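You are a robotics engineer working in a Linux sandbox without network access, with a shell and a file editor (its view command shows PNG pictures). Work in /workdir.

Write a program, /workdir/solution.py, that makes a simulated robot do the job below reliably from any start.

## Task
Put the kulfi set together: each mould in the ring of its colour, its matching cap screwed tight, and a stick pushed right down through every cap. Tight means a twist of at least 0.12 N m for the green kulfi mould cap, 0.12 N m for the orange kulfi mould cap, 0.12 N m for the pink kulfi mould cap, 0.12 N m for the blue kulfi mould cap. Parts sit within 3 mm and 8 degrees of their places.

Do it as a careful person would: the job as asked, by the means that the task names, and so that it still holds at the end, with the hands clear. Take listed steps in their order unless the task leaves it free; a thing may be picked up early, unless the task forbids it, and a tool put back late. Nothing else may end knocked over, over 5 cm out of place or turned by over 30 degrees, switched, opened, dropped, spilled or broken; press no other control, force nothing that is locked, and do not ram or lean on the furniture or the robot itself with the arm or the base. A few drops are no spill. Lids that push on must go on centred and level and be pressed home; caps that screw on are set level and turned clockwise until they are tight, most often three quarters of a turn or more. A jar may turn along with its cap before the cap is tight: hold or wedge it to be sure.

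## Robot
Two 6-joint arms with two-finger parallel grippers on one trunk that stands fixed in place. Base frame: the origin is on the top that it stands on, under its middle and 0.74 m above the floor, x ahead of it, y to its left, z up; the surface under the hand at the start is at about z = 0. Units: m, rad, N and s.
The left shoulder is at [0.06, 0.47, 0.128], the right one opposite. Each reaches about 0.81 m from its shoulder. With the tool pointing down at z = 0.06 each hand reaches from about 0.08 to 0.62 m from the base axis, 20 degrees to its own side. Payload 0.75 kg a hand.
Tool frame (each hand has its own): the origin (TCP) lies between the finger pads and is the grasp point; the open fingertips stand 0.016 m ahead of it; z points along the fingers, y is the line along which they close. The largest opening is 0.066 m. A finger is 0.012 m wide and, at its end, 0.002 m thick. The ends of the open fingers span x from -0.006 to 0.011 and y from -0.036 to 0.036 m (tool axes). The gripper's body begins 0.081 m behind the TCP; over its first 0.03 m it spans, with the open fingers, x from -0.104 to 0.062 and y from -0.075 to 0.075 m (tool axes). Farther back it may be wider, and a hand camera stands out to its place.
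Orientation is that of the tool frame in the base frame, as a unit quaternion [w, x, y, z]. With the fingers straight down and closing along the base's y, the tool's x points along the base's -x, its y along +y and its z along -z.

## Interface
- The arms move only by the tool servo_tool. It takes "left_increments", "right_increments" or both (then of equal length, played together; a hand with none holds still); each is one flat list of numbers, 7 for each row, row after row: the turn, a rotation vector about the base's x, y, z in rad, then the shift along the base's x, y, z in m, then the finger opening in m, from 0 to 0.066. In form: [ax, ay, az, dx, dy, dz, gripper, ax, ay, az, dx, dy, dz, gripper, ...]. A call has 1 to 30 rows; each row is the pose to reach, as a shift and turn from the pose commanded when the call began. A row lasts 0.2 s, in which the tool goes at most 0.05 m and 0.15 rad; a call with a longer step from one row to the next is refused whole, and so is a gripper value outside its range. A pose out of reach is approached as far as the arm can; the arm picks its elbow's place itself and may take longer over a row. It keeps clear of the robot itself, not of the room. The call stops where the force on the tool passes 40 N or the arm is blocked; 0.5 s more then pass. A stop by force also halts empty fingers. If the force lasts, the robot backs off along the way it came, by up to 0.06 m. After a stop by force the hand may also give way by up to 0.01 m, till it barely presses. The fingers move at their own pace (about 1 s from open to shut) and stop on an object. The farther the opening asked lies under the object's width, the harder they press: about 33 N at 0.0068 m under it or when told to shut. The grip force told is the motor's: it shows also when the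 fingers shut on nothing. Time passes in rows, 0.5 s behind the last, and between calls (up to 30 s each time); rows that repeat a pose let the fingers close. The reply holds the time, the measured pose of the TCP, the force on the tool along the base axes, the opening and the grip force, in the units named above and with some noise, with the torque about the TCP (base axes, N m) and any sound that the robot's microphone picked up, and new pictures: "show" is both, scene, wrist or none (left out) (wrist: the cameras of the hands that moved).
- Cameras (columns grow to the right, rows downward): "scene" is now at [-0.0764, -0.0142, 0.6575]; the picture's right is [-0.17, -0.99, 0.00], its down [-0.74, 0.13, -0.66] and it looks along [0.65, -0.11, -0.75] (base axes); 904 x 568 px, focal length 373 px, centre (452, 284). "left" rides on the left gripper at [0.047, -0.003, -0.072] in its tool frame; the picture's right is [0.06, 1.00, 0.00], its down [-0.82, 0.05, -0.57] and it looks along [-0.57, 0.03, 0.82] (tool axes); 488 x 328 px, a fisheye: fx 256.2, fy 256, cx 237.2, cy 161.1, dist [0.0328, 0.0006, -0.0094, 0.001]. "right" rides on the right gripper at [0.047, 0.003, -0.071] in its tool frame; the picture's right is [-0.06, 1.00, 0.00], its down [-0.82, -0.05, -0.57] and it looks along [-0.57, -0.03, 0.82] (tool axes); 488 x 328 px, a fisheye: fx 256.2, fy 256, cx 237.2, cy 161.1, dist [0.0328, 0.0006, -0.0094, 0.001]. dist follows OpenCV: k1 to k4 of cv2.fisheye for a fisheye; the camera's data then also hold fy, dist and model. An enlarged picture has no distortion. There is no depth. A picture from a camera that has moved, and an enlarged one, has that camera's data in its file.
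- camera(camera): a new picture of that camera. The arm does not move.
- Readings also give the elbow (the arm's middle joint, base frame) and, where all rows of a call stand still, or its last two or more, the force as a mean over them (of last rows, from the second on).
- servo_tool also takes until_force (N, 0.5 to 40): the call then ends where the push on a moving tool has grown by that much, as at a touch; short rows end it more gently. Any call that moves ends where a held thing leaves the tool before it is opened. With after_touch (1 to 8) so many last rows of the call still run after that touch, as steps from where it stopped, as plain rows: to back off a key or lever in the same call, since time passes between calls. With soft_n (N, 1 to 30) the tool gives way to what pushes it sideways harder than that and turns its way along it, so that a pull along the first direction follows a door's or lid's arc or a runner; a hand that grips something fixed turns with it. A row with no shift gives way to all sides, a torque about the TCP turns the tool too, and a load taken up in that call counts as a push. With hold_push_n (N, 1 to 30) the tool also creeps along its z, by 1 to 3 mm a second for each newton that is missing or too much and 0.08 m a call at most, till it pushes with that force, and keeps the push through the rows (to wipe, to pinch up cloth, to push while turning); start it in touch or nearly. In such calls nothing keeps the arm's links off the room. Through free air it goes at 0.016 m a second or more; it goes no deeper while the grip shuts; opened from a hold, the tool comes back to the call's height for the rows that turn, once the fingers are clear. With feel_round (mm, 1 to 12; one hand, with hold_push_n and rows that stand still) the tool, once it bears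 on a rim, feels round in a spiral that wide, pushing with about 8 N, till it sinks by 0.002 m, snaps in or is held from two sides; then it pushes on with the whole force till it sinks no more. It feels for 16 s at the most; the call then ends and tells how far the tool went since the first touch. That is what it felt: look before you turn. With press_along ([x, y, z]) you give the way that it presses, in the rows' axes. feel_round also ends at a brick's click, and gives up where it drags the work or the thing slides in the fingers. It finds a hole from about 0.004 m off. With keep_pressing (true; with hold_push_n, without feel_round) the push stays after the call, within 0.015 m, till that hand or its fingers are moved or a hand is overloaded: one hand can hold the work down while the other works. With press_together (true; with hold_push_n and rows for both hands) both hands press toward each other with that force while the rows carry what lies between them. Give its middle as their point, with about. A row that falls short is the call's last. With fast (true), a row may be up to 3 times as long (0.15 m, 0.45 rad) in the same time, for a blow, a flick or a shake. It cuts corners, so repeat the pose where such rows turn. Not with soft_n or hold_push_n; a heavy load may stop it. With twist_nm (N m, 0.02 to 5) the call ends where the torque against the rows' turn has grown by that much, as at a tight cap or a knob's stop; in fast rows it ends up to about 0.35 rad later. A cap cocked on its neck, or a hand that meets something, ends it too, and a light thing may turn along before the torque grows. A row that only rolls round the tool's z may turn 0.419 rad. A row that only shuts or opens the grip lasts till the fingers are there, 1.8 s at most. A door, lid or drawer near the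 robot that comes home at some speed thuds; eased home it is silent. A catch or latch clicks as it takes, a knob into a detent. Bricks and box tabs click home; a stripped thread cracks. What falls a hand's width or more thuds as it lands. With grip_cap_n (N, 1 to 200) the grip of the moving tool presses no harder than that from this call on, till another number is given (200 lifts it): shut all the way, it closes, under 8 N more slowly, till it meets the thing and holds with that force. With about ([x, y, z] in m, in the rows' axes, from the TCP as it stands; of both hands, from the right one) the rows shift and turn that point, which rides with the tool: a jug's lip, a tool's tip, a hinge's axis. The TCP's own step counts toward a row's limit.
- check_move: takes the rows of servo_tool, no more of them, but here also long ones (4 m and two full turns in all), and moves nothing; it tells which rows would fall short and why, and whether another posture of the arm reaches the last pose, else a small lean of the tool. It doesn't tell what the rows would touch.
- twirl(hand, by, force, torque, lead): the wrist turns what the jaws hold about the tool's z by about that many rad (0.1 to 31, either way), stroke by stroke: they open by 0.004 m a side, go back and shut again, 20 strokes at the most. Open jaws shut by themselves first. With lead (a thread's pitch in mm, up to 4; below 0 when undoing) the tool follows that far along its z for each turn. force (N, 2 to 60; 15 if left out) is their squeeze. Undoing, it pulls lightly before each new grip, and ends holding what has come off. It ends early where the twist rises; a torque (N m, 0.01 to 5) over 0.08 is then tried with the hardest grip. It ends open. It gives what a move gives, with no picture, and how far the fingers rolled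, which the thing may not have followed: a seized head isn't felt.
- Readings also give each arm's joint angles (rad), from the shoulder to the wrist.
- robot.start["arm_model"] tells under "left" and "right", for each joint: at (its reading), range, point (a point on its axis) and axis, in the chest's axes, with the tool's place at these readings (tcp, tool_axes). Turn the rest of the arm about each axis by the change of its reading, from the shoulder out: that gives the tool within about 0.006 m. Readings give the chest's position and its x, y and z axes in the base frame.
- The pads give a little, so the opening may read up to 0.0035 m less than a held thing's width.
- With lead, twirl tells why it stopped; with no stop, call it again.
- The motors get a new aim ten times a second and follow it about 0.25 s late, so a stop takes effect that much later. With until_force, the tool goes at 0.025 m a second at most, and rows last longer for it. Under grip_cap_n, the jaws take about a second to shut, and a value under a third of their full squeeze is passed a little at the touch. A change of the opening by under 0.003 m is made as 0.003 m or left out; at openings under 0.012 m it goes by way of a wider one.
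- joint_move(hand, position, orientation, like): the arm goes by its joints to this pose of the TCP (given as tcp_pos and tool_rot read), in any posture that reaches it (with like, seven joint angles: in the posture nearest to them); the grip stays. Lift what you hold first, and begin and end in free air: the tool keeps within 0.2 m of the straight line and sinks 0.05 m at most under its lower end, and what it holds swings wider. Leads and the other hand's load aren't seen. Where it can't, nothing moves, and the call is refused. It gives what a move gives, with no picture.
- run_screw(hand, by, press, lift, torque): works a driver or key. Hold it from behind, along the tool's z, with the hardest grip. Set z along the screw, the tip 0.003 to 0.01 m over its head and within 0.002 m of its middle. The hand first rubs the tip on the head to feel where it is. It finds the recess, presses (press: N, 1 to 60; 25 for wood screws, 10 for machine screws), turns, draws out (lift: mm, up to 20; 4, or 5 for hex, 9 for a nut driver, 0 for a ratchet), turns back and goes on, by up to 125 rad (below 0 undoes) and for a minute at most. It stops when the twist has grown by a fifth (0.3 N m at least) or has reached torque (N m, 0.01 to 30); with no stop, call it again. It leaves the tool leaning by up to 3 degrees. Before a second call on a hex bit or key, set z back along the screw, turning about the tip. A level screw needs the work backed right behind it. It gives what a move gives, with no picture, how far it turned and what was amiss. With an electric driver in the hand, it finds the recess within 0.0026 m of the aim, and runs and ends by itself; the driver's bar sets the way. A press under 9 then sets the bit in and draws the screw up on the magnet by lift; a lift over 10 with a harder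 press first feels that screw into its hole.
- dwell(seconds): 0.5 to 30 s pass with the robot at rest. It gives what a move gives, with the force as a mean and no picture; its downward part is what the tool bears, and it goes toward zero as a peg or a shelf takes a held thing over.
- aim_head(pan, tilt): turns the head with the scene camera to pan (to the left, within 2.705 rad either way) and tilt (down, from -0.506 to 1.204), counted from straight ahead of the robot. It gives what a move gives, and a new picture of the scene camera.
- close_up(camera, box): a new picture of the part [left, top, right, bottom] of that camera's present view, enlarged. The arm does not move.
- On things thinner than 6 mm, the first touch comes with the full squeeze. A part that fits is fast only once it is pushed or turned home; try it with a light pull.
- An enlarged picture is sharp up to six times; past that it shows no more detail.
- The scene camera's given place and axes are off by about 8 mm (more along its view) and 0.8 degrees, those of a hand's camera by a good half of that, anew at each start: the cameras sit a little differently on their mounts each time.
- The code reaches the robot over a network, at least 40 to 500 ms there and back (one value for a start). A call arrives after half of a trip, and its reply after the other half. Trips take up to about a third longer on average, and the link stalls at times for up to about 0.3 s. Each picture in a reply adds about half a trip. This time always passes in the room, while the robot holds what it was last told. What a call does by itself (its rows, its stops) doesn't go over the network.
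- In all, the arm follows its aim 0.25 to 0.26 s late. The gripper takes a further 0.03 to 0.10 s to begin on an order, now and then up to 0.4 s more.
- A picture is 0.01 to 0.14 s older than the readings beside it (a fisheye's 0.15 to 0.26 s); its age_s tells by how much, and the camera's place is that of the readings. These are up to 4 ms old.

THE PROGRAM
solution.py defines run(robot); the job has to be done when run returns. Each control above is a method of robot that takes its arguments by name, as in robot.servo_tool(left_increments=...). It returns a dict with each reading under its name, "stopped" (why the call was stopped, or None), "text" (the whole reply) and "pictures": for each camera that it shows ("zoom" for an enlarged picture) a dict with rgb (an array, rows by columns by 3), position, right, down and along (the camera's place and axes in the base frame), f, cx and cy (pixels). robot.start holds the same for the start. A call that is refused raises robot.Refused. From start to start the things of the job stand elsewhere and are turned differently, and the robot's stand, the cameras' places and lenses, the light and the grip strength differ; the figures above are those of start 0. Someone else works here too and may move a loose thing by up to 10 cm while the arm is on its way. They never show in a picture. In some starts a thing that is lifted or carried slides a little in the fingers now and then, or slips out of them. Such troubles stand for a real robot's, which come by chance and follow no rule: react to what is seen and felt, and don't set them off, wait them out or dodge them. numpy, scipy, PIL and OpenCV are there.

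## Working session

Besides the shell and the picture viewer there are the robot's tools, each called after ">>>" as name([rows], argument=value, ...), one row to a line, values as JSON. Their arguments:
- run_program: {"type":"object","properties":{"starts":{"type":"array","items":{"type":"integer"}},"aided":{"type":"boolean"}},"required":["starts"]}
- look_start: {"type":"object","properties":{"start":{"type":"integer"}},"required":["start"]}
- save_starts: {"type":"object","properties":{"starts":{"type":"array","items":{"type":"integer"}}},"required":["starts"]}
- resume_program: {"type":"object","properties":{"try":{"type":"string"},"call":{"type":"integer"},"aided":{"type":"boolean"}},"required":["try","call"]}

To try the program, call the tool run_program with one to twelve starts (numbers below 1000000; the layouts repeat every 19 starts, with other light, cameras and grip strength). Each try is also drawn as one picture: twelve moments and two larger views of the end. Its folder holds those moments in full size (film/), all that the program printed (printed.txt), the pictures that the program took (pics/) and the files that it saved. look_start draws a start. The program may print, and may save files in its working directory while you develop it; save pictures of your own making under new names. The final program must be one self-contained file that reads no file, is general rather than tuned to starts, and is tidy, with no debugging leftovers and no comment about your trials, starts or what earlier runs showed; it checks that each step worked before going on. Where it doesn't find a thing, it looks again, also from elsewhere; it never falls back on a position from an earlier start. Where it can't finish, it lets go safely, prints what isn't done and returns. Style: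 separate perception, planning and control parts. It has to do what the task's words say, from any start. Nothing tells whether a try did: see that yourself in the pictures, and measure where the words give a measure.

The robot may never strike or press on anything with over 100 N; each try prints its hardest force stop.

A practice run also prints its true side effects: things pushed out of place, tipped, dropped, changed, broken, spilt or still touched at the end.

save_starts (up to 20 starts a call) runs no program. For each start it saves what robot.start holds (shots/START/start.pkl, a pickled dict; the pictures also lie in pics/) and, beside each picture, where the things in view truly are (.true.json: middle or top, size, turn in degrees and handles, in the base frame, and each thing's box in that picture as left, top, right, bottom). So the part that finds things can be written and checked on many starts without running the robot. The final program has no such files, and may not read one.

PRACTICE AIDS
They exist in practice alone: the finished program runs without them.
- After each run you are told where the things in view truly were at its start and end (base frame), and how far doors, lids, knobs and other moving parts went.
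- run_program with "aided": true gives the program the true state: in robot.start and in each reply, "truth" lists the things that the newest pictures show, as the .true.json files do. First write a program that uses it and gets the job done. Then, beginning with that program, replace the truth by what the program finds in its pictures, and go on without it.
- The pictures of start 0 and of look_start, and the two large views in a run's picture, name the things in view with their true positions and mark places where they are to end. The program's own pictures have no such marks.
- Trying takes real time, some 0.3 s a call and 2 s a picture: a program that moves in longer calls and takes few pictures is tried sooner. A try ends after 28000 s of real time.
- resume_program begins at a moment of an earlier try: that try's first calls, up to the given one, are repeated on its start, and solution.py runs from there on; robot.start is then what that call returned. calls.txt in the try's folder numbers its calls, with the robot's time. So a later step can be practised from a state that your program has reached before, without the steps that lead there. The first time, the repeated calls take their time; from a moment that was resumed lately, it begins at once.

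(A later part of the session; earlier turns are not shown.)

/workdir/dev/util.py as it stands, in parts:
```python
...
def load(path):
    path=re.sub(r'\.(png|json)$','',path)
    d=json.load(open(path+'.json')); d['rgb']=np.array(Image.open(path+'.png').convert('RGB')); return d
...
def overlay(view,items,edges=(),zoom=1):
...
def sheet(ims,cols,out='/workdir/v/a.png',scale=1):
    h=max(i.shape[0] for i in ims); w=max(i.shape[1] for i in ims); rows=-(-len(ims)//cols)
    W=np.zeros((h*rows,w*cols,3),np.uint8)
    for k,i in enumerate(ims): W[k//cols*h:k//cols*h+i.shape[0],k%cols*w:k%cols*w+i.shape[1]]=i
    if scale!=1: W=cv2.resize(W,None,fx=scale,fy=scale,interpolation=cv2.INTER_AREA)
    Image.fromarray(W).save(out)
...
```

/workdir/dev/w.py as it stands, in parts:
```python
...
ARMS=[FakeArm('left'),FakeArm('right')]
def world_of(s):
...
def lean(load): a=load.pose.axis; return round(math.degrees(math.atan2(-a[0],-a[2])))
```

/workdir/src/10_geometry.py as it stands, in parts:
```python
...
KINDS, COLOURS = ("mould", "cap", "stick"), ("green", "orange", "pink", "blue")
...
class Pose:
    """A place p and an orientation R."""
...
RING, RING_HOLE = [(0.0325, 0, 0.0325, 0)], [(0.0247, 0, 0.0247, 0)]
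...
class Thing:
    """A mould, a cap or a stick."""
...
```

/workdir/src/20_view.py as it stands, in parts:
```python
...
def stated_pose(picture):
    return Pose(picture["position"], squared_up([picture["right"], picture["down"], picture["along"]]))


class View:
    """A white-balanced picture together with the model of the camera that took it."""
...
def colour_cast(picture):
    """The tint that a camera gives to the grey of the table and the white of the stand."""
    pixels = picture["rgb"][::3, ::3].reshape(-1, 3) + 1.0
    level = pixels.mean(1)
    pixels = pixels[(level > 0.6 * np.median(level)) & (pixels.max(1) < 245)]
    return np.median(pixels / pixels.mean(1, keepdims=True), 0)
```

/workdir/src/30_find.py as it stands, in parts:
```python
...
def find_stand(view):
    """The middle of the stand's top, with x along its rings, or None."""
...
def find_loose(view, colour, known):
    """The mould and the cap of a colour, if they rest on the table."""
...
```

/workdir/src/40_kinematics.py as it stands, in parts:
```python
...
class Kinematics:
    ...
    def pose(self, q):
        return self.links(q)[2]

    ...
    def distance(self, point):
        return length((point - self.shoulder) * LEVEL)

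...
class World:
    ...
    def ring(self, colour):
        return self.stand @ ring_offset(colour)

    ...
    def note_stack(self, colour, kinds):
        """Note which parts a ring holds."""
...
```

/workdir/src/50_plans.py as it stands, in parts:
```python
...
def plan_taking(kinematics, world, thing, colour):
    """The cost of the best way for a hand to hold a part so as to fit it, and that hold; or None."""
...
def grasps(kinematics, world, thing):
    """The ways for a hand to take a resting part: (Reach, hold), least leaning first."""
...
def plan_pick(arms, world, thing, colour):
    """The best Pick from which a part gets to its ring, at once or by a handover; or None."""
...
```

>>> run_program(starts=[124,129,130,131,120,114,115,116,117,126,132,121])

```text
start 124: the program ran to its end; ended at 1255 s after 750 calls; force stops 0; side effects: none; picture: runs/030_start124/film.png
truly, at the start (base frame, m): kulfi stand middle [0.295, -0.119, 0.034], turned -89.0 degrees; green kulfi mould middle [0.432, -0.286, 0.051], turned -57.0 degrees; kulfi stick middle [0.19, -0.03, 0.079], turned -92.0 degrees; orange kulfi mould middle [0.403, 0.158, 0.051], turned -115.0 degrees; kulfi stick middle [0.188, -0.066, 0.079], turned -92.0 degrees; pink kulfi mould middle [0.358, 0.272, 0.051], turned -81.0 degrees; kulfi stick middle [0.187, -0.102, 0.079], turned -92.0 degrees; blue kulfi mould middle [0.408, -0.389, 0.051], turned -78.0 degrees; kulfi stick middle [0.186, -0.138, 0.079], turned -92.0 degrees; green kulfi mould cap middle [0.169, 0.135, 0.01], turned 94.0 degrees; orange kulfi mould cap middle [0.21, -0.46, 0.01], turned 178.0 degrees; pink kulfi mould cap middle [0.171, -0.304, 0.01], turned -154.0 degrees; blue kulfi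 mould cap middle [0.14, 0.254, 0.01], turned -16.0 degrees; stick block middle [0.186, -0.082, 0.018], turned -92.0 degrees; leaflet middle [0.6, 0.004, 0.133], turned -92.0 degrees
truly, at the end (base frame, m): kulfi stand middle [0.295, -0.119, 0.034], turned -89.0 degrees; green kulfi mould middle [0.293, 0.0, 0.061], turned 162.0 degrees; kulfi stick middle [0.296, -0.239, 0.087], turned -125.0 degrees; orange kulfi mould middle [0.293, -0.079, 0.061], turned -68.0 degrees; kulfi stick middle [0.295, -0.159, 0.087], turned -154.0 degrees; pink kulfi mould middle [0.295, -0.158, 0.061], turned -174.0 degrees; kulfi stick middle [0.292, -0.08, 0.087], turned -82.0 degrees; blue kulfi mould middle [0.296, -0.238, 0.061], turned -143.0 degrees; kulfi stick middle [0.293, 0.0, 0.087], turned -81.0 degrees; green kulfi mould cap middle [0.293, 0.0, 0.111], turned 94.0 degrees; orange kulfi mould cap middle [0.293, -0.079, 0.111], turned 38.0 degrees; pink kulfi mould cap middle [0.295, -0.158, 0.111], turned 170.0 degrees; blue kulfi mould cap middle [0.296, -0.238, 0.111], turned -109.0 degrees
The kulfi set is put together

start 129: the program ran to its end; ended at 1320 s after 769 calls; force stops 0; side effects: none; picture: runs/030_start129/film.png
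truly, at the start (base frame, m): kulfi stand middle [0.297, -0.092, 0.034], turned -90.0 degrees; green kulfi mould middle [0.423, -0.292, 0.051], turned -89.0 degrees; kulfi stick middle [0.136, -0.102, 0.079], turned -95.0 degrees; orange kulfi mould middle [0.33, 0.162, 0.051], turned -68.0 degrees; kulfi stick middle [0.133, -0.138, 0.079], turned -95.0 degrees; pink kulfi mould middle [0.387, 0.243, 0.051], turned -109.0 degrees; kulfi stick middle [0.13, -0.174, 0.079], turned -95.0 degrees; blue kulfi mould middle [0.327, -0.348, 0.051], turned -109.0 degrees; kulfi stick middle [0.127, -0.21, 0.079], turned -95.0 degrees; green kulfi mould cap middle [0.148, 0.017, 0.01], turned 54.0 degrees; orange kulfi mould cap middle [0.239, -0.52, 0.01], turned -104.0 degrees; pink kulfi mould cap middle [0.149, -0.348, 0.01], turned -106.0 degrees; blue kulfi mould cap middle [0.117, 0.24, 0.01], turned 100.0 degrees; leaflet middle [0.479, -0.025, 0.133], turned -88.0 degrees; stick block middle [0.129, -0.154, 0.018], turned -95.0 degrees
truly, at the end (base frame, m): kulfi stand middle [0.297, -0.092, 0.034], turned -90.0 degrees; green kulfi mould middle [0.297, 0.027, 0.061], turned 121.0 degrees; kulfi stick middle [0.297, -0.213, 0.087], turned -127.0 degrees; orange kulfi mould middle [0.295, -0.053, 0.061], turned 55.0 degrees; kulfi stick middle [0.297, -0.134, 0.087], turned -95.0 degrees; pink kulfi mould middle [0.297, -0.134, 0.061], turned -72.0 degrees; kulfi stick middle [0.296, -0.053, 0.087], turned -153.0 degrees; blue kulfi mould middle [0.298, -0.213, 0.061], turned -141.0 degrees; kulfi stick middle [0.298, 0.026, 0.087], turned -79.0 degrees; green kulfi mould cap middle [0.297, 0.027, 0.111], turned -109.0 degrees; orange kulfi mould cap middle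 [0.295, -0.053, 0.111], turned 138.0 degrees; pink kulfi mould cap middle [0.297, -0.134, 0.111], turned -149.0 degrees; blue kulfi mould cap middle [0.298, -0.213, 0.111], turned -122.0 degrees; stick block middle [0.128, -0.157, 0.018], turned -95.0 degrees
Setback: the orange cap is not where it was
The kulfi set is put together

start 130: the program ran to its end; ended at 1251 s after 762 calls; force stops 0; side effects: none; picture: runs/030_start130/film.png
truly, at the start (base frame, m): kulfi stand middle [0.362, -0.053, 0.034], turned -93.0 degrees; green kulfi mould middle [0.382, -0.298, 0.051], turned -103.0 degrees; kulfi stick middle [0.235, -0.057, 0.079], turned -108.0 degrees; orange kulfi mould middle [0.495, 0.185, 0.051], turned -111.0 degrees; kulfi stick middle [0.224, -0.092, 0.079], turned -108.0 degrees; pink kulfi mould middle [0.433, 0.33, 0.051], turned -64.0 degrees; kulfi stick middle [0.212, -0.126, 0.079], turned -108.0 degrees; blue kulfi mould middle [0.457, -0.382, 0.051], turned -93.0 degrees; kulfi stick middle [0.201, -0.16, 0.079], turned -108.0 degrees; green kulfi mould cap middle [0.235, 0.159, 0.01], turned 74.0 degrees; orange kulfi mould cap middle [0.389, -0.457, 0.01], turned -103.0 degrees; pink kulfi mould cap middle [0.159, -0.36, 0.01], turned -116.0 degrees; blue kulfi mould cap middle [0.18, 0.255, 0.01], turned -16.0 degrees; stick block middle [0.217, -0.106, 0.018], turned -108.0 degrees; leaflet middle [0.579, -0.101, 0.133], turned -81.0 degrees
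truly, at the end (base frame, m): kulfi stand middle [0.362, -0.053, 0.034], turned -93.0 degrees; green kulfi mould middle [0.368, 0.068, 0.061], turned -83.0 degrees; kulfi stick middle [0.367, 0.069, 0.087], turned -90.0 degrees; orange kulfi mould middle [0.363, -0.014, 0.061], turned -12.0 degrees; kulfi stick middle [0.355, -0.173, 0.087], turned -130.0 degrees; pink kulfi mould middle [0.361, -0.095, 0.061], turned -147.0 degrees; kulfi stick middle [0.36, -0.094, 0.087], turned -58.0 degrees; blue kulfi mould middle [0.355, -0.172, 0.061], turned -48.0 degrees; kulfi stick middle [0.363, -0.013, 0.087], turned -88.0 degrees; green kulfi mould cap middle [0.368, 0.068, 0.111], turned -45.0 degrees; orange kulfi mould cap middle [0.363, -0.014, 0.111], turned 123.0 degrees; pink kulfi mould cap middle [0.361, -0.095, 0.111], turned -130.0 degrees; blue kulfi mould cap middle [0.355, -0.172, 0.111], turned 156.0 degrees; stick block middle [0.215, -0.11, 0.018], turned -108.0 degrees
The kulfi set is put together

start 131: the program ran to its end; ended at 1259 s after 736 calls; force stops 0; side effects: none; picture: runs/030_start131/film.png
truly, at the start (base frame, m): kulfi stand middle [0.377, -0.054, 0.034], turned -100.0 degrees; green kulfi mould middle [0.395, -0.29, 0.051], turned -121.0 degrees; kulfi stick middle [0.226, -0.028, 0.079], turned -92.0 degrees; orange kulfi mould middle [0.451, 0.215, 0.051], turned -122.0 degrees; kulfi stick middle [0.225, -0.064, 0.079], turned -92.0 degrees; pink kulfi mould middle [0.419, 0.295, 0.051], turned -103.0 degrees; kulfi stick middle [0.224, -0.1, 0.079], turned -92.0 degrees; blue kulfi mould middle [0.443, -0.381, 0.051], turned -54.0 degrees; kulfi stick middle [0.223, -0.136, 0.079],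 turned -92.0 degrees; green kulfi mould cap middle [0.245, 0.212, 0.01], turned -104.0 degrees; orange kulfi mould cap middle [0.183, -0.374, 0.01], turned -136.0 degrees; pink kulfi mould cap middle [0.232, -0.209, 0.01], turned -46.0 degrees; blue kulfi mould cap middle [0.313, 0.292, 0.01], turned -15.0 degrees; stick block middle [0.223, -0.08, 0.018], turned -92.0 degrees; leaflet middle [0.625, -0.102, 0.133], turned -80.0 degrees
truly, at the end (base frame, m): kulfi stand middle [0.377, -0.055, 0.034], turned -101.0 degrees; green kulfi mould middle [0.4, 0.064, 0.061], turned -60.0 degrees; kulfi stick middle [0.4, 0.064, 0.087], turned -88.0 degrees; orange kulfi mould middle [0.383, -0.015, 0.061], turned 81.0 degrees; kulfi stick middle [0.354, -0.174, 0.087], turned -130.0 degrees; pink kulfi mould middle [0.37, -0.094, 0.061], turned -119.0 degrees; kulfi stick middle [0.37, -0.094, 0.087], turned -95.0 degrees; blue kulfi mould middle [0.354, -0.174, 0.061], turned -11.0 degrees; kulfi stick middle [0.383, -0.016, 0.087], turned -90.0 degrees; green kulfi mould cap middle [0.4, 0.064, 0.111], turned -54.0 degrees; orange kulfi mould cap middle [0.383, -0.015, 0.111], turned -65.0 degrees; pink kulfi mould cap middle [0.37, -0.094, 0.111], turned -164.0 degrees; blue kulfi mould cap middle [0.354, -0.174, 0.111], turned 176.0 degrees
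The kulfi set is put together

start 120: the program ran to its end; ended at 1414 s after 776 calls; force stops 0; side effects: none; picture: runs/030_start120/film.png
truly, at the start (base frame, m): kulfi stand middle [0.38, -0.125, 0.034], turned 66.0 degrees; green kulfi mould middle [0.354, -0.351, 0.051], turned -78.0 degrees; kulfi stick middle [0.181, -0.031, 0.079], turned -93.0 degrees; orange kulfi mould middle [0.377, 0.158, 0.051], turned -64.0 degrees; kulfi stick middle [0.179, -0.067, 0.079], turned -93.0 degrees; pink kulfi mould middle [0.406, 0.25, 0.051], turned -111.0 degrees; kulfi stick middle [0.178, -0.102, 0.079], turned -93.0 degrees; blue kulfi mould middle [0.351, -0.473, 0.051], turned -63.0 degrees; kulfi stick middle [0.176, -0.138, 0.079], turned -93.0 degrees; green kulfi mould cap middle [0.171, 0.115, 0.01], turned -134.0 degrees; orange kulfi mould cap middle [0.197, -0.454, 0.01], turned -11.0 degrees; pink kulfi mould cap middle [0.126, -0.221, 0.01], turned 178.0 degrees; blue kulfi mould cap middle [0.261, 0.174, 0.01], turned -139.0 degrees; stick block middle [0.177, -0.083, 0.018], turned -93.0 degrees; leaflet middle [0.614, -0.1, 0.133], turned -90.0 degrees
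truly, at the end (base frame, m): kulfi stand middle [0.359, -0.143, 0.034], turned 66.0 degrees; green kulfi mould middle [0.31, -0.253, 0.061], turned -108.0 degrees; kulfi stick middle [0.405, -0.034, 0.087], turned -119.0 degrees; orange kulfi mould middle [0.343, -0.179, 0.061], turned 157.0 degrees; kulfi stick middle [0.376, -0.105, 0.087], turned -164.0 degrees; pink kulfi mould middle [0.375, -0.106, 0.061], turned -119.0 degrees; kulfi stick middle [0.343, -0.18, 0.087], turned -100.0 degrees; blue kulfi mould middle [0.405, -0.034, 0.061], turned -39.0 degrees; kulfi stick middle [0.309, -0.253, 0.087], turned -109.0 degrees; green kulfi mould cap middle [0.31, -0.253, 0.111], turned 161.0 degrees; orange kulfi mould cap middle [0.343, -0.179, 0.111], turned 129.0 degrees; pink kulfi mould cap middle [0.375, -0.106, 0.111], turned 132.0 degrees; blue kulfi mould cap middle [0.405, -0.034, 0.111], turned 175.0 degrees
The kulfi set is put together

start 114: the program ran to its end; ended at 1163 s after 720 calls; force stops 0; side effects: none; picture: runs/030_start114/film.png
truly, at the start (base frame, m): kulfi stand middle [0.326, -0.035, 0.034], turned 87.0 degrees; green kulfi mould middle [0.336, -0.267, 0.051], turned -89.0 degrees; kulfi stick middle [0.198, -0.005, 0.079], turned -121.0 degrees; orange kulfi mould middle [0.353, 0.212, 0.051], turned -120.0 degrees; kulfi stick middle [0.179, -0.036, 0.079], turned -121.0 degrees; pink kulfi mould middle [0.487, 0.19, 0.051], turned -51.0 degrees; kulfi stick middle [0.16, -0.066, 0.079], turned -121.0 degrees; blue kulfi mould middle [0.36, -0.387, 0.051], turned -52.0 degrees; kulfi stick middle [0.142, -0.097, 0.079], turned -121.0 degrees; green kulfi mould cap middle [0.209, 0.149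, 0.01], turned 156.0 degrees; orange kulfi mould cap middle [0.276, -0.441, 0.01], turned 9.0 degrees; pink kulfi mould cap middle [0.158, -0.196, 0.01], turned 125.0 degrees; blue kulfi mould cap middle [0.287, 0.306, 0.01], turned 172.0 degrees; leaflet middle [0.531, -0.152, 0.133], turned -94.0 degrees; stick block middle [0.169, -0.049, 0.018], turned -121.0 degrees
truly, at the end (base frame, m): kulfi stand middle [0.327, -0.035, 0.034], turned 87.0 degrees; green kulfi mould middle [0.319, -0.155, 0.061], turned -63.0 degrees; kulfi stick middle [0.327, 0.006, 0.087], turned -91.0 degrees; orange kulfi mould middle [0.324, -0.075, 0.061], turned 49.0 degrees; kulfi stick middle [0.332, 0.088, 0.087], turned -94.0 degrees; pink kulfi mould middle [0.328, 0.006, 0.061], turned 132.0 degrees; kulfi stick middle [0.323, -0.076, 0.087], turned -159.0 degrees; blue kulfi mould middle [0.332, 0.087, 0.061], turned -7.0 degrees; kulfi stick middle [0.319, -0.156, 0.087], turned -94.0 degrees; green kulfi mould cap middle [0.319, -0.155, 0.111], turned 59.0 degrees; orange kulfi mould cap middle [0.324, -0.075, 0.111], turned 56.0 degrees; pink kulfi mould cap middle [0.328, 0.006, 0.111], turned -105.0 degrees; blue kulfi mould cap middle [0.332, 0.087, 0.111], turned 43.0 degrees; leaflet middle [0.531, -0.152, 0.133], turned -94.0 degrees
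The kulfi set is put together

start 115: the program ran to its end; ended at 1406 s after 768 calls; force stops 0; side effects: none; picture: runs/030_start115/film.png
truly, at the start (base frame, m): kulfi stand middle [0.311, 0.002, 0.034], turned 73.0 degrees; green kulfi mould middle [0.282, -0.242, 0.051], turned -106.0 degrees; kulfi stick middle [0.155, -0.028, 0.079], turned -101.0 degrees; orange kulfi mould middle [0.372, 0.257, 0.051], turned -76.0 degrees; kulfi stick middle [0.149, -0.064, 0.079], turned -101.0 degrees; pink kulfi mould middle [0.283, 0.345, 0.051], turned -94.0 degrees; kulfi stick middle [0.142, -0.099, 0.079], turned -101.0 degrees; blue kulfi mould middle [0.372, -0.311, 0.051], turned -74.0 degrees; kulfi stick middle [0.135, -0.134, 0.079], turned -101.0 degrees; green kulfi mould cap middle [0.151, 0.219, 0.01], turned -91.0 degrees; orange kulfi mould cap middle [0.291, -0.324, 0.01], turned 137.0 degrees; pink kulfi mould cap middle [0.091, -0.206, 0.01], turned 165.0 degrees; blue kulfi mould cap middle [0.062, 0.281, 0.01], turned -84.0 degrees; stick block middle [0.144, -0.079, 0.018], turned -101.0 degrees; leaflet middle [0.542, 0.007, 0.133], turned -93.0 degrees
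truly, at the end (base frame, m): kulfi stand middle [0.311, 0.002, 0.034], turned 73.0 degrees; green kulfi mould middle [0.278, -0.112, 0.061], turned -85.0 degrees; kulfi stick middle [0.323, 0.039, 0.087], turned -89.0 degrees; orange kulfi mould middle [0.301, -0.035, 0.061], turned -149.0 degrees; kulfi stick middle [0.345, 0.12, 0.087], turned -72.0 degrees; pink kulfi mould middle [0.323, 0.039, 0.061], turned 21.0 degrees; kulfi stick middle [0.3, -0.036, 0.087], turned -50.0 degrees; blue kulfi mould middle [0.346, 0.119, 0.061], turned 122.0 degrees; kulfi stick middle [0.277, -0.113, 0.087], turned -159.0 degrees; green kulfi mould cap middle [0.278, -0.112, 0.111], turned -41.0 degrees; orange kulfi mould cap middle [0.301, -0.035, 0.111], turned 163.0 degrees; pink kulfi mould cap middle [0.323, 0.039, 0.111], turned 86.0 degrees; blue kulfi mould cap middle [0.346, 0.119, 0.111], turned -147.0 degrees
Setback: the fingers missed the stick
The kulfi set is put together

start 116: the program ran to its end; ended at 1411 s after 761 calls; force stops 0; side effects: none; picture: runs/030_start116/film.png
truly, at the start (base frame, m): kulfi stand middle [0.371, -0.021, 0.034], turned -96.0 degrees; green kulfi mould middle [0.426, -0.244, 0.051], turned -86.0 degrees; kulfi stick middle [0.22, 0.079, 0.079], turned -111.0 degrees; orange kulfi mould middle [0.458, 0.256, 0.051], turned -107.0 degrees; kulfi stick middle [0.208, 0.046, 0.079], turned -111.0 degrees; pink kulfi mould middle [0.429, 0.377, 0.051], turned -113.0 degrees; kulfi stick middle [0.195, 0.012, 0.079], turned -111.0 degrees; blue kulfi mould middle [0.53, -0.324, 0.051], turned -72.0 degrees; kulfi stick middle [0.182, -0.022, 0.079], turned -111.0 degrees; green kulfi mould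 cap middle [0.348, 0.298, 0.01], turned -105.0 degrees; orange kulfi mould cap middle [0.233, -0.311, 0.01], turned -48.0 degrees; pink kulfi mould cap middle [0.338, -0.331, 0.01], turned -16.0 degrees; blue kulfi mould cap middle [0.261, 0.352, 0.01], turned -168.0 degrees; stick block middle [0.2, 0.031, 0.018], turned -111.0 degrees; leaflet middle [0.614, -0.048, 0.133], turned -104.0 degrees
truly, at the end (base frame, m): kulfi stand middle [0.371, -0.022, 0.034], turned -96.0 degrees; green kulfi mould middle [0.382, 0.099, 0.061], turned 116.0 degrees; kulfi stick middle [0.382, 0.1, 0.087], turned -84.0 degrees; orange kulfi mould middle [0.374, 0.017, 0.061], turned 76.0 degrees; kulfi stick middle [0.374, 0.017, 0.087], turned -83.0 degrees; pink kulfi mould middle [0.367, -0.063, 0.061], turned 66.0 degrees; kulfi stick middle [0.357, -0.143, 0.087], turned -129.0 degrees; blue kulfi mould middle [0.357, -0.142, 0.061], turned 162.0 degrees; kulfi stick middle [0.366, -0.062, 0.087], turned -155.0 degrees; green kulfi mould cap middle [0.382, 0.099, 0.111], turned -123.0 degrees; orange kulfi mould cap middle [0.374, 0.017, 0.111], turned -132.0 degrees; pink kulfi mould cap middle [0.367, -0.063, 0.111], turned -10.0 degrees; blue kulfi mould cap middle [0.357, -0.142, 0.111], turned -153.0 degrees
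The kulfi set is put together

start 117: the program ran to its end; ended at 1344 s after 760 calls; force stops 0; side effects: none; picture: runs/030_start117/film.png
truly, at the start (base frame, m): kulfi stand middle [0.371, -0.03, 0.034], turned -96.0 degrees; green kulfi mould middle [0.517, -0.301, 0.051], turned -84.0 degrees; kulfi stick middle [0.251, -0.025, 0.079], turned -102.0 degrees; orange kulfi mould middle [0.422, 0.201, 0.051], turned -107.0 degrees; kulfi stick middle [0.243, -0.06, 0.079], turned -102.0 degrees; pink kulfi mould middle [0.467, 0.291, 0.051], turned -122.0 degrees; kulfi stick middle [0.236, -0.095, 0.079], turned -102.0 degrees; blue kulfi mould middle [0.31, -0.379, 0.051], turned -99.0 degrees; kulfi stick middle [0.228, -0.13, 0.079], turned -102.0 degrees; green kulfi mould cap middle [0.177, 0.106, 0.01], turned -76.0 degrees; orange kulfi mould cap middle [0.208, -0.374, 0.01], turned -18.0 degrees; pink kulfi mould cap middle [0.318, -0.304, 0.01], turned 170.0 degrees; blue kulfi mould cap middle [0.255, 0.385, 0.01], turned -164.0 degrees; stick block middle [0.238, -0.075, 0.018], turned -102.0 degrees; leaflet middle [0.598, -0.026, 0.133], turned -90.0 degrees
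truly, at the end (base frame, m): kulfi stand middle [0.37, -0.029, 0.034], turned -96.0 degrees; green kulfi mould middle [0.383, 0.091, 0.061], turned -111.0 degrees; kulfi stick middle [0.382, 0.092, 0.087], turned -84.0 degrees; orange kulfi mould middle [0.374, 0.011, 0.061], turned -68.0 degrees; kulfi stick middle [0.357, -0.149, 0.087], turned -122.0 degrees; pink kulfi mould middle [0.367, -0.068, 0.061], turned -60.0 degrees; kulfi stick middle [0.368, -0.069, 0.087], turned 4.0 degrees; blue kulfi mould middle [0.357, -0.148, 0.061], turned -114.0 degrees; kulfi stick middle [0.373, 0.012, 0.087], turned -49.0 degrees; green kulfi mould cap middle [0.383, 0.091, 0.111], turned 139.0 degrees; orange kulfi mould cap middle [0.374, 0.011, 0.111], turned 174.0 degrees; pink kulfi mould cap middle [0.367, -0.068, 0.111], turned -137.0 degrees; blue kulfi mould cap middle [0.357, -0.148, 0.111], turned -74.0 degrees
The kulfi set is put together

start 126: the program ran to its end; ended at 1305 s after 725 calls; force stops 0; side effects: none; picture: runs/030_start126/film.png
truly, at the start (base frame, m): kulfi stand middle [0.25, 0.0, 0.034], turned -90.0 degrees; green kulfi mould middle [0.309, -0.265, 0.051], turned -78.0 degrees; kulfi stick middle [0.121, 0.063, 0.079], turned -96.0 degrees; orange kulfi mould middle [0.331, 0.263, 0.051], turned -117.0 degrees; kulfi stick middle [0.117, 0.027, 0.079], turned -96.0 degrees; pink kulfi mould middle [0.276, 0.388, 0.051], turned -85.0 degrees; kulfi stick middle [0.114, -0.008, 0.079], turned -96.0 degrees; blue kulfi mould middle [0.419, -0.282, 0.051], turned -99.0 degrees; kulfi stick middle [0.11, -0.044, 0.079], turned -96.0 degrees; green kulfi mould cap middle [0.031, 0.158, 0.01], turned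 -46.0 degrees; orange kulfi mould cap middle [0.218, -0.352, 0.01], turned 170.0 degrees; pink kulfi mould cap middle [0.15, -0.227, 0.01], turned -155.0 degrees; blue kulfi mould cap middle [0.128, 0.202, 0.01], turned -69.0 degrees
truly, at the end (base frame, m): kulfi stand middle [0.25, -0.001, 0.034], turned -90.0 degrees; green kulfi mould middle [0.25, 0.12, 0.061], turned 51.0 degrees; kulfi stick middle [0.25, 0.121, 0.087], turned -29.0 degrees; orange kulfi mould middle [0.249, 0.041, 0.061], turned 2.0 degrees; kulfi stick middle [0.248, 0.041, 0.087], turned -85.0 degrees; pink kulfi mould middle [0.248, -0.041, 0.061], turned -165.0 degrees; kulfi stick middle [0.248, -0.121, 0.087], turned -85.0 degrees; blue kulfi mould middle [0.249, -0.12, 0.061], turned 30.0 degrees; kulfi stick middle [0.248, -0.041, 0.087], turned -77.0 degrees; green kulfi mould cap middle [0.25, 0.12, 0.111], turned -128.0 degrees; orange kulfi mould cap middle [0.249, 0.041, 0.111], turned -36.0 degrees; pink kulfi mould cap middle [0.248, -0.041, 0.111], turned 146.0 degrees; blue kulfi mould cap middle [0.249, -0.12, 0.111], turned 124.0 degrees
Setback: the green cap is not where it was
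Setback: the stick is not where it was
The kulfi set is put together

start 132: the program ran to its end; ended at 992 s after 600 calls; force stops 0; side effects: none; picture: runs/030_start132/film.png
truly, at the start (base frame, m): kulfi stand middle [0.276, -0.062, 0.034], turned -93.0 degrees; green kulfi mould middle [0.323, -0.296, 0.051], turned -115.0 degrees; kulfi stick middle [0.159, 0.005, 0.079], turned -107.0 degrees; orange kulfi mould middle [0.339, 0.172, 0.051], turned -111.0 degrees; kulfi stick middle [0.149, -0.029, 0.079], turned -107.0 degrees; pink kulfi mould middle [0.36, 0.301, 0.051], turned -97.0 degrees; kulfi stick middle [0.139, -0.064, 0.079], turned -107.0 degrees; blue kulfi mould middle [0.441, -0.385, 0.051], turned -123.0 degrees; kulfi stick middle [0.128, -0.098, 0.079], turned -107.0 degrees; green kulfi mould cap middle [0.102, 0.095, 0.01], turned 93.0 degrees; orange kulfi mould cap middle [0.244, -0.305, 0.01], turned 103.0 degrees; pink kulfi mould cap middle [0.138, -0.19, 0.01], turned -8.0 degrees; blue kulfi mould cap middle [0.175, 0.264, 0.01], turned -17.0 degrees; stick block middle [0.142, -0.044, 0.018], turned -107.0 degrees; leaflet middle [0.553, -0.016, 0.133], turned -91.0 degrees
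truly, at the end (base frame, m): kulfi stand middle [0.275, -0.062, 0.034], turned -93.0 degrees; green kulfi mould middle [0.282, 0.058, 0.061], turned 107.0 degrees; kulfi stick middle [0.282, 0.059, 0.087], turned -97.0 degrees; orange kulfi mould middle [0.279, -0.021, 0.061], turned 15.0 degrees; kulfi stick middle [0.149, -0.032, 0.079], turned -107.0 degrees; pink kulfi mould middle [0.377, 0.111, 0.023], turned -129.0 degrees; kulfi stick middle [0.267, -0.182, 0.087], turned -94.0 degrees; blue kulfi mould middle [0.267, -0.182, 0.061], turned 33.0 degrees; kulfi stick middle [0.279, -0.021, 0.087], turned -59.0 degrees; green kulfi mould cap middle [0.282, 0.058, 0.111], turned 104.0 degrees; orange kulfi mould cap middle [0.279, -0.021, 0.111], turned -136.0 degrees; pink kulfi mould cap middle [0.138, -0.19, 0.01], turned -8.0 degrees; blue kulfi mould cap middle [0.267, -0.182, 0.111], turned 167.0 degrees
Setback: stopped in row 11 (left hand): the held thing left the tool; the commanded pose is now the measured one
Setback: there is no way to get the pink mould to its ring
Setback: there is no way to get the pink mould to its ring
Setback: there is no way to get the pink mould to its ring
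Setback: there is no way to get the pink mould to its ring
Setback: there is no way to get the pink mould to its ring
Not done: the mould at the pink ring
Not done: the cap at the pink ring
Not done: the stick at the pink ring

start 121: the program ran to its end; ended at 1186 s after 733 calls; force stops 0; side effects: none; picture: runs/030_start121/film.png
truly, at the start (base frame, m): kulfi stand middle [0.349, -0.055, 0.034], turned -91.0 degrees; green kulfi mould middle [0.428, -0.276, 0.051], turned -106.0 degrees; kulfi stick middle [0.216, -0.045, 0.079], turned -84.0 degrees; orange kulfi mould middle [0.461, 0.208, 0.051], turned -76.0 degrees; kulfi stick middle [0.22, -0.081, 0.079], turned -84.0 degrees; pink kulfi mould middle [0.428, 0.334, 0.051], turned -90.0 degrees; kulfi stick middle [0.223, -0.117, 0.079], turned -84.0 degrees; blue kulfi mould middle [0.543, -0.329, 0.051], turned -52.0 degrees; kulfi stick middle [0.227, -0.152, 0.079], turned -84.0 degrees; green kulfi mould cap middle [0.373, 0.206, 0.01], turned 4.0 degrees; orange kulfi mould cap middle [0.305, -0.401, 0.01], turned 157.0 degrees; pink kulfi mould cap middle [0.2, -0.266, 0.01], turned 55.0 degrees; blue kulfi mould cap middle [0.251, 0.343, 0.01], turned 7.0 degrees; stick block middle [0.219, -0.097, 0.018], turned -84.0 degrees; leaflet middle [0.599, -0.051, 0.133], turned -88.0 degrees
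truly, at the end (base frame, m): kulfi stand middle [0.349, -0.055, 0.034], turned -91.0 degrees; green kulfi mould middle [0.351, 0.066, 0.061], turned -106.0 degrees; kulfi stick middle [0.352, 0.066, 0.087], turned -22.0 degrees; orange kulfi mould middle [0.35, -0.013, 0.061], turned 108.0 degrees; kulfi stick middle [0.346, -0.177, 0.087], turned -101.0 degrees; pink kulfi mould middle [0.349, -0.095, 0.061], turned -131.0 degrees; kulfi stick middle [0.349, -0.096, 0.087], turned -93.0 degrees; blue kulfi mould middle [0.346, -0.177, 0.061], turned -146.0 degrees; kulfi stick middle [0.35, -0.014, 0.087], turned -89.0 degrees; green kulfi mould cap middle [0.351, 0.066, 0.111], turned -14.0 degrees; orange kulfi mould cap middle [0.35, -0.013, 0.111], turned -32.0 degrees; pink kulfi mould cap middle [0.349, -0.095, 0.111], turned 57.0 degrees; blue kulfi mould cap middle [0.346, -0.177, 0.111], turned 78.0 degrees; stick block middle [0.219, -0.101, 0.018], turned -84.0 degrees
The kulfi set is put together
```

```bash
cd /workdir; cp solution.py dev/solution_batch4.py; ls runs/030_start132 runs/030_start132/film; ls runs/030_start132/pics | wc -l; head -c 1500 runs/030_start132/calls.txt; cat runs/030_start132/printed.txt | head -30
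```

```text
runs/030_start132:
calls.txt
film
film.png
pics
printed.txt
solution.py

runs/030_start132/film:
00_0s.png
01_39s.png
02_92s.png
03_154s.png
04_241s.png
05_337s.png
06_525s.png
07_654s.png
08_768s.png
09_876s.png
10_976s.png
11_992s.png
228
1 1.8 s servo_tool
2 3.8 s servo_tool
3 4.6 s joint_move
4 7.2 s servo_tool
5 9.9 s servo_tool
6 10.7 s joint_move
7 11.9 s aim_head
8 12.0 s camera
9 12.5 s camera
10 17.3 s close_up
11 21.9 s servo_tool
12 22.7 s joint_move
13 23.8 s dwell
14 23.8 s camera
15 27.6 s servo_tool
16 28.4 s joint_move
17 29.5 s dwell
18 29.6 s camera
19 33.4 s servo_tool
20 34.2 s joint_move
21 35.3 s dwell
22 35.4 s camera
23 39.3 s servo_tool
24 40.0 s joint_move
25 41.1 s dwell
26 41.2 s camera
27 44.9 s servo_tool
28 45.6 s joint_move
29 46.7 s dwell
30 46.8 s camera
31 53.8 s servo_tool
32 54.5 s servo_tool
33 55.3 s joint_move
34 62.0 s servo_tool
35 62.8 s joint_move
36 63.9 s dwell
37 63.9 s camera
38 68.0 s servo_tool
39 68.7 s joint_move
40 69.8 s dwell
41 69.9 s camera
42 73.8 s servo_tool
43 74.6 s joint_move
44 75.7 s dwell
45 75.7 s camera
46 79.7 s servo_tool
47 80.5 s joint_move
48 81.6 s dwell
49 81.7 s camera
50 85.4 s servo_tool
51 86.2 s joint_move
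52 87.2 s dwell
53 87.3 s camera
54 91.7 s servo_tool
55 92.5 s joint_move
56 93.0 s close_up
57 93.5 s camera
58 102.1 s servo_tool
59 102.9 s joint_move
60 104.0 s dwell
61 104.0 s camera
62 106.1 s servo_tool
63 107.2 s dwell
64 107.3 s camera
65 109.2 s servo_tool
66 110.0 s servo_tool
67 112.0 s servo_tool
68 113.7 s servo_tool
69 114.8 s dwell
70 114.9 s camera
71 120.4 s servo_tool
72 121.2 s joint_move
73 122.3 s dwell
74 122.3 s camera
75 127.8 s servo_tool
76 128.6 s joint_move
77 129.7 s dwell
78 129.8 s camera
79 132.1Setback: stopped in row 11 (left hand): the held thing left the tool; the commanded pose is now the measured one
Setback: there is no way to get the pink mould to its ring
Setback: there is no way to get the pink mould to its ring
Setback: there is no way to get the pink mould to its ring
Setback: there is no way to get the pink mould to its ring
Setback: there is no way to get the pink mould to its ring
Not done: the mould at the pink ring
Not done: the cap at the pink ring
Not done: the stick at the pink ring
```

View /workdir/runs/030_start132/film.png

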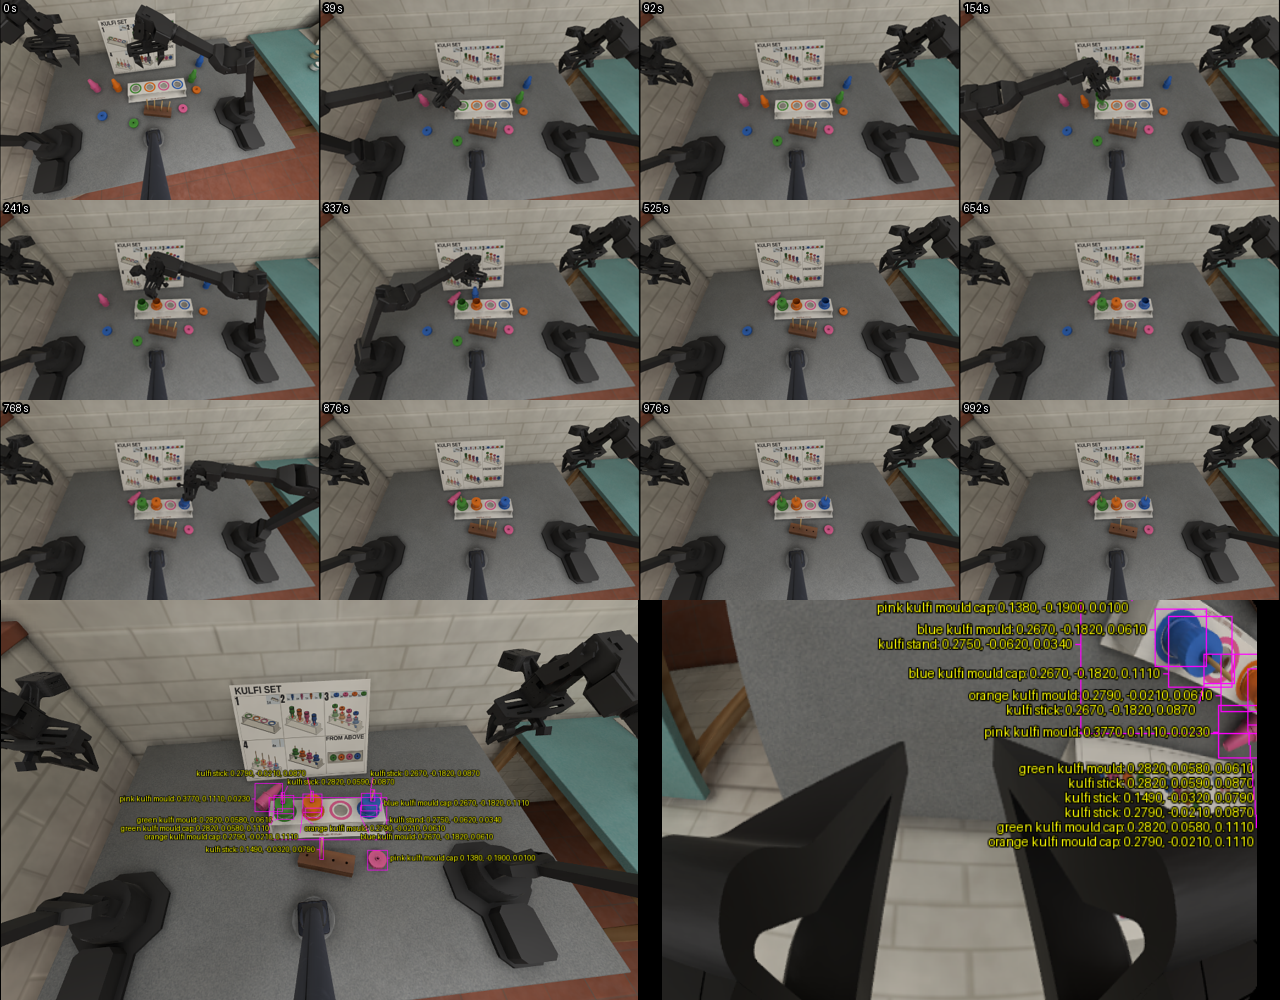

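```bash
cd /workdir; cat dev/util.py; cat dev/w.py | head -40; ls runs/030_start132/pics | tail -24; sed -n '125,185p' runs/030_start132/calls.txt | tr '\n' ';'; cat dev/f2.py | head -80
```

```text
import json, pickle, glob, os, sys, re
from PIL import Image
np.set_printoptions(suppress=True,linewidth=200,precision=4)
def load(path):
    path=re.sub(r'\.(png|json)$','',path)
    d=json.load(open(path+'.json')); d['rgb']=np.array(Image.open(path+'.png').convert('RGB')); return d
def q2R(q): return Rotation.from_quat([q[1],q[2],q[3],q[0]]).as_matrix()
def truth0(s):
    T={}
    for c in ('scene','left','right'):
        for t in json.load(open(f'/workdir/shots/{s%19}/pics/000_{c}.true.json'))['things']:
            if t['name']=='kulfi stick': T.setdefault('sticks',set()).add(tuple(t['centre']))
            else: T[t['name']]=t
    return T
def overlay(view,items,edges=(),zoom=1):
    im=np.ascontiguousarray(np.clip(view.rgb*255,0,255).astype(np.uint8))
    im=cv2.resize(im,None,fx=zoom,fy=zoom,interpolation=cv2.INTER_CUBIC)
    for solid,pose in items:
        m=np.zeros(im.shape[:2],np.uint8)
        for piece in solid:
            px=(np.clip(view.project(pose@rim_points([piece],60)),-2000,3000)+0.5)*zoom-0.5
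            cv2.fillConvexPoly(m,cv2.convexHull(np.int32(px*8)),1,shift=3)
        cv2.drawContours(im,cv2.findContours(m,cv2.RETR_LIST,cv2.CHAIN_APPROX_NONE)[0],-1,(255,255,0),1)
    for c in edges:
        px=np.int32((view.project(view.pose.p+view.edges(c)[0])+0.5)*zoom); px=px[(px>=0).all(1)&(px<im.shape[1::-1]).all(1)]
        im[px[:,1],px[:,0]]=(0,255,255)
    return im
def sheet(ims,cols,out='/workdir/v/a.png',scale=1):
    h=max(i.shape[0] for i in ims); w=max(i.shape[1] for i in ims); rows=-(-len(ims)//cols)
    W=np.zeros((h*rows,w*cols,3),np.uint8)
    for k,i in enumerate(ims): W[k//cols*h:k//cols*h+i.shape[0],k%cols*w:k%cols*w+i.shape[1]]=i
    if scale!=1: W=cv2.resize(W,None,fx=scale,fy=scale,interpolation=cv2.INTER_AREA)
    Image.fromarray(W).save(out)
def run_log(d):
    """LOG and a map from call number to picture path"""
    L=pickle.load(open(d+'/log.pkl','rb'))
    files=sorted((f for f in glob.glob(d+'/pics/*.png') if not os.path.basename(f).startswith('000_')),key=lambda f:int(os.path.basename(f).split('_')[0]))
    idx=[i+1 for i,e in enumerate(L) if e and e[3]]
    assert len(files)==len(idx),(len(files),len(idx))
    return L,dict(zip(idx,files))
class _U(pickle.Unpickler):
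    def persistent_load(self,n): return None if n=='ROBOT' else globals()[n]
def ck(path): return _U(open(path,'rb')).load()[0]
def view_of(j,path):
    p=load(path); cam=os.path.basename(path).split('_')[1][:-4]
    if cam=='zoom':
        cam='scene' if p['rgb'].shape[1]>600 or p['position'][0]<0.0 else min(('left','right'),key=lambda n:abs(p['position'][1]-(0.1 if n=='left' else -0.1)))
    return p,cam
import time
for f in sorted(__import__('glob').glob('/workdir/src/*.py'))+['/workdir/dev/util.py']: exec(open(f).read())
class FakeArm:
    def __init__(s,n): s.name=n; s.kinematics=Kinematics(1 if n=='left' else -1)
ARMS=[FakeArm('left'),FakeArm('right')]
def world_of(s):
    T=truth0(s); w=World(); st=T['kulfi stand']; w.stand=Pose([*st['centre'][:2],0.068],yawed(math.radians(st['yaw'])))
    if 'leaflet' in T: w.leaflet=Pose([*T['leaflet']['centre'][:2],0],yawed(math.radians(T['leaflet']['yaw']+90)))
    else: w.leaflet=Pose([st['centre'][0]+0.22,st['centre'][1],0])
    for c in COLOURS:
        w.loose.append(Thing('mould',c,resting_poses('mould')[0]+np.r_[T[f'{c} kulfi mould']['centre'][:2],0]))
        w.loose.append(Thing('cap',c,Pose(np.r_[T[f'{c} kulfi mould cap']['centre'][:2],0])))
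    feet=np.array([np.r_[p[:2],0] for p in T['sticks']])
    for f in feet: w.loose.append(Thing('stick','wood',Pose(f+UP*0.006)))
    row=np.linalg.svd(feet-feet.mean(0))[2][0]; w.block=Pose(feet.mean(0),yawed(math.atan2(row[1],row[0])))
    return w
def lean(load): a=load.pose.axis; return round(math.degrees(math.atan2(-a[0],-a[2])))
619_zoom.json
619_zoom.png
622_zoom.json
622_zoom.png
635_zoom.json
635_zoom.png
636_scene.json
636_scene.png
638_zoom.json
638_zoom.png
639_scene.json
639_scene.png
641_zoom.json
641_zoom.png
642_scene.json
642_scene.png
644_zoom.json
644_zoom.png
645_scene.json
645_scene.png
647_zoom.json
647_zoom.png
648_scene.json
648_scene.png
125 206.7 s dwell;126 206.8 s camera;127 208.7 s servo_tool;128 210.4 s servo_tool;129 211.8 s servo_tool;130 214.4 s servo_tool;131 215.5 s dwell;132 215.5 s camera;133 219.9 s servo_tool;134 220.7 s joint_move;135 227.1 s servo_tool;136 227.8 s joint_move;137 228.9 s dwell;138 229.0 s camera;139 230.3 s servo_tool;140 232.3 s servo_tool;141 233.1 s servo_tool;142 233.9 s servo_tool;143 234.7 s servo_tool;144 235.5 s servo_tool;145 236.7 s servo_tool;146 238.0 s servo_tool;147 240.6 s servo_tool;148 244.6 s servo_tool;149 245.4 s joint_move;150 245.5 s close_up;151 246.2 s camera;152 253.2 s servo_tool;153 253.9 s joint_move;154 255.0 s dwell;155 255.1 s camera;156 257.2 s servo_tool;157 258.2 s dwell;158 258.3 s camera;159 260.2 s servo_tool;160 262.0 s servo_tool;161 263.8 s servo_tool;162 264.9 s dwell;163 264.9 s camera;164 268.6 s servo_tool;165 270.2 s dwell;166 271.4 s servo_tool;167 273.4 s servo_tool;168 274.1 s joint_move;169 276.8 s servo_tool;170 277.5 s joint_move;171 277.6 s close_up;172 278.3 s camera;173 284.6 s dwell;174 284.7 s close_up;175 285.4 s camera;176 296.7 s servo_tool;177 297.5 s joint_move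;178 298.6 s dwell;179 298.6 s camera;180 300.8 s servo_tool;181 301.8 s dwell;182 301.9 s camera;183 303.8 s servo_tool;184 305.5 s servo_tool;185 307.3 s servo_tool;exec(open('/workdir/dev/w.py').read())
for s in map(int,sys.argv[1:]):
    w=world_of(s); t0=time.time(); out=[]
    o=w.origin=w.stand
    for _ in range(3):
        dr=plan_drag(ARMS,w)
        if not dr: break
        st=w.stand; step=dr[1]/10
        for i in range(10):
            lever=st.R@ring_offset(dr[0]); spin=np.cross(lever,step)/(STAND_GYRATION**2+lever@lever); st=st.nudged(np.r_[step-np.cross(spin,lever),spin])
        w.move_stand(st); out.append(f'drag {dr[0]} {dr[1][:2].round(3)} moved {o.step_to(st)[[0,1,5]].round(3)}')
    out.append(str([round(min(a.kinematics.distance(w.ring(c)) for a in ARMS),3) for c in COLOURS]))
    for kind in ('mould','cap','stick'):
        for c in COLOURS:
            if kind=='stick':
                ps=[(plan_pick(ARMS,w,t,c),t) for t in w.loose if t.kind=='stick']; ps=[x for x in ps if x[0]]
                if not ps: out.append('STICKFAIL'); continue
                p,t=min(ps,key=lambda e:e[0].cost + 10 * e[0].arm.kinematics.distance(e[1].middle))
            else:
                t=next(x for x in w.loose if x.kind==kind and x.colour==c); p=plan_pick(ARMS,w,t,c) if os.environ.get('ALL') else None
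                if not os.environ.get('ALL'): w.loose.remove(t); t.pose=w.home(kind,c); w.fitted[kind,c]=t; continue
            d=f'{c[0]}{kind[0]}:'
            if not p:
                for a in sorted(ARMS,key=lambda a:a.kinematics.distance(t.middle)):
                    r=plan_relay(ARMS,a,w,t,[l for _,l in grasps(a.kinematics,w,t)],c)
                    if r: break
                if not r: out.append(d+'FAIL'); continue
                t.pose=r[1]; d+=f'relay{a.name[0]}{lean(r[0])}({t.pose.p[0]:.2f},{t.pose.p[1]:.2f})'; p=plan_pick(ARMS,w,t,c)
            d+=f'{p.arm.name[0].upper()}{lean(p.load)}'
            if not plan_fitting(p.arm.kinematics,w,p.load,c):
                if kind=='stick': p.load.pose=p.load.pose@Pose(UP * STICK_LENGTH, yawed(0, math.pi))
                o=ARMS[1-ARMS.index(p.arm)]; l=plan_taking(o.kinematics,w,t,c)[1]; h=plan_handover(p.arm.kinematics,o.kinematics,w,p.load,l)
                d+=f'>{lean(l)}'+('' if h else 'NOHAND')
            out.append(d+f'[{p.cost:.1f}]'); w.loose.remove(t); t.pose=w.home(kind,c); w.fitted[kind,c]=t
    print(s,*out,round(time.time()-t0),flush=True)
```

```bash
cd /workdir; ls runs/030_start132/pics | sed -n '1,90p' | grep png | tr '\n' ' '; cat > dev/g1.py <<'E'
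exec(open('/workdir/dev/w.py').read())
d='/workdir/runs/030_start132/pics/'
p=load(d+'648_scene'); v=View(p,stated_pose(p),colour_cast(p))
w=world_of(132); w.stand=find_stand(v); print(w.stand.p)
w.loose=[t for t in w.loose if t.kind=='cap' and t.colour=='pink']
for c in ('green','orange','blue'): w.note_stack(c,KINDS)
rings = [Thing("ring", colour, Pose(w.ring(colour)), RING) for colour in COLOURS]
f=find_loose(v,'pink',list(w.fitted.values())+rings)
for t in f: print(t,t.middle,t.pose.axis)
t=[t for t in f if t.kind=='mould'][0]; w.loose.append(t)
for a in ARMS:
    print(a.name,a.kinematics.distance(t.middle),[(round(r.cost,1),lean(l)) for r,l in grasps(a.kinematics,w,t)], plan_taking(a.kinematics,w,t,'pink'))
print(plan_pick(ARMS,w,t,'pink'))
pickle.dump((w.stand.p,w.stand.R,t.pose.p,t.pose.R),open('/tmp/g1.pkl','wb'))
im=overlay(v,[(t.solid,t.pose)],zoom=3); sheet([im[600:1200,900:1800]],1)
E
python dev/g1.py
```

```text
000_left.png 000_right.png 000_scene.png 008_scene.png 009_scene.png 010_scene.png 011_zoom.png 016_left.png 021_left.png 026_left.png 031_left.png 036_left.png 045_right.png 050_right.png 055_right.png 060_right.png 065_right.png 069_zoom.png 070_scene.png 075_right.png 078_right.png 085_right.png 090_right.png 095_left.png 098_left.png 105_left.png 113_left.png 123_zoom.png 124_scene.png 129_left.png 132_left.png 138_left.png 142_left.png 147_right.png 150_right.png 157_right.png 164_right.png 177_zoom.png 178_scene.png 182_left.png 185_left.png 191_left.png 200_zoom.png 201_scene.png 203_zoom.png [ 0.2756 -0.0559  0.068 ]
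pink mould [0.3687 0.1184 0.0223] [-0.8348  0.5378  0.1179]
pink cap [ 0.1449 -0.1845  0.0054] [ 0.0015 -0.0007  1.    ]
left 0.4679041433583619 [] (np.float64(3.351463190191274), <__main__.Thing object at 0x7fe010221f60>)
right 0.6644759875983404 [] (np.float64(1.2005711265726577), <__main__.Thing object at 0x7fe010221e10>)
None
```

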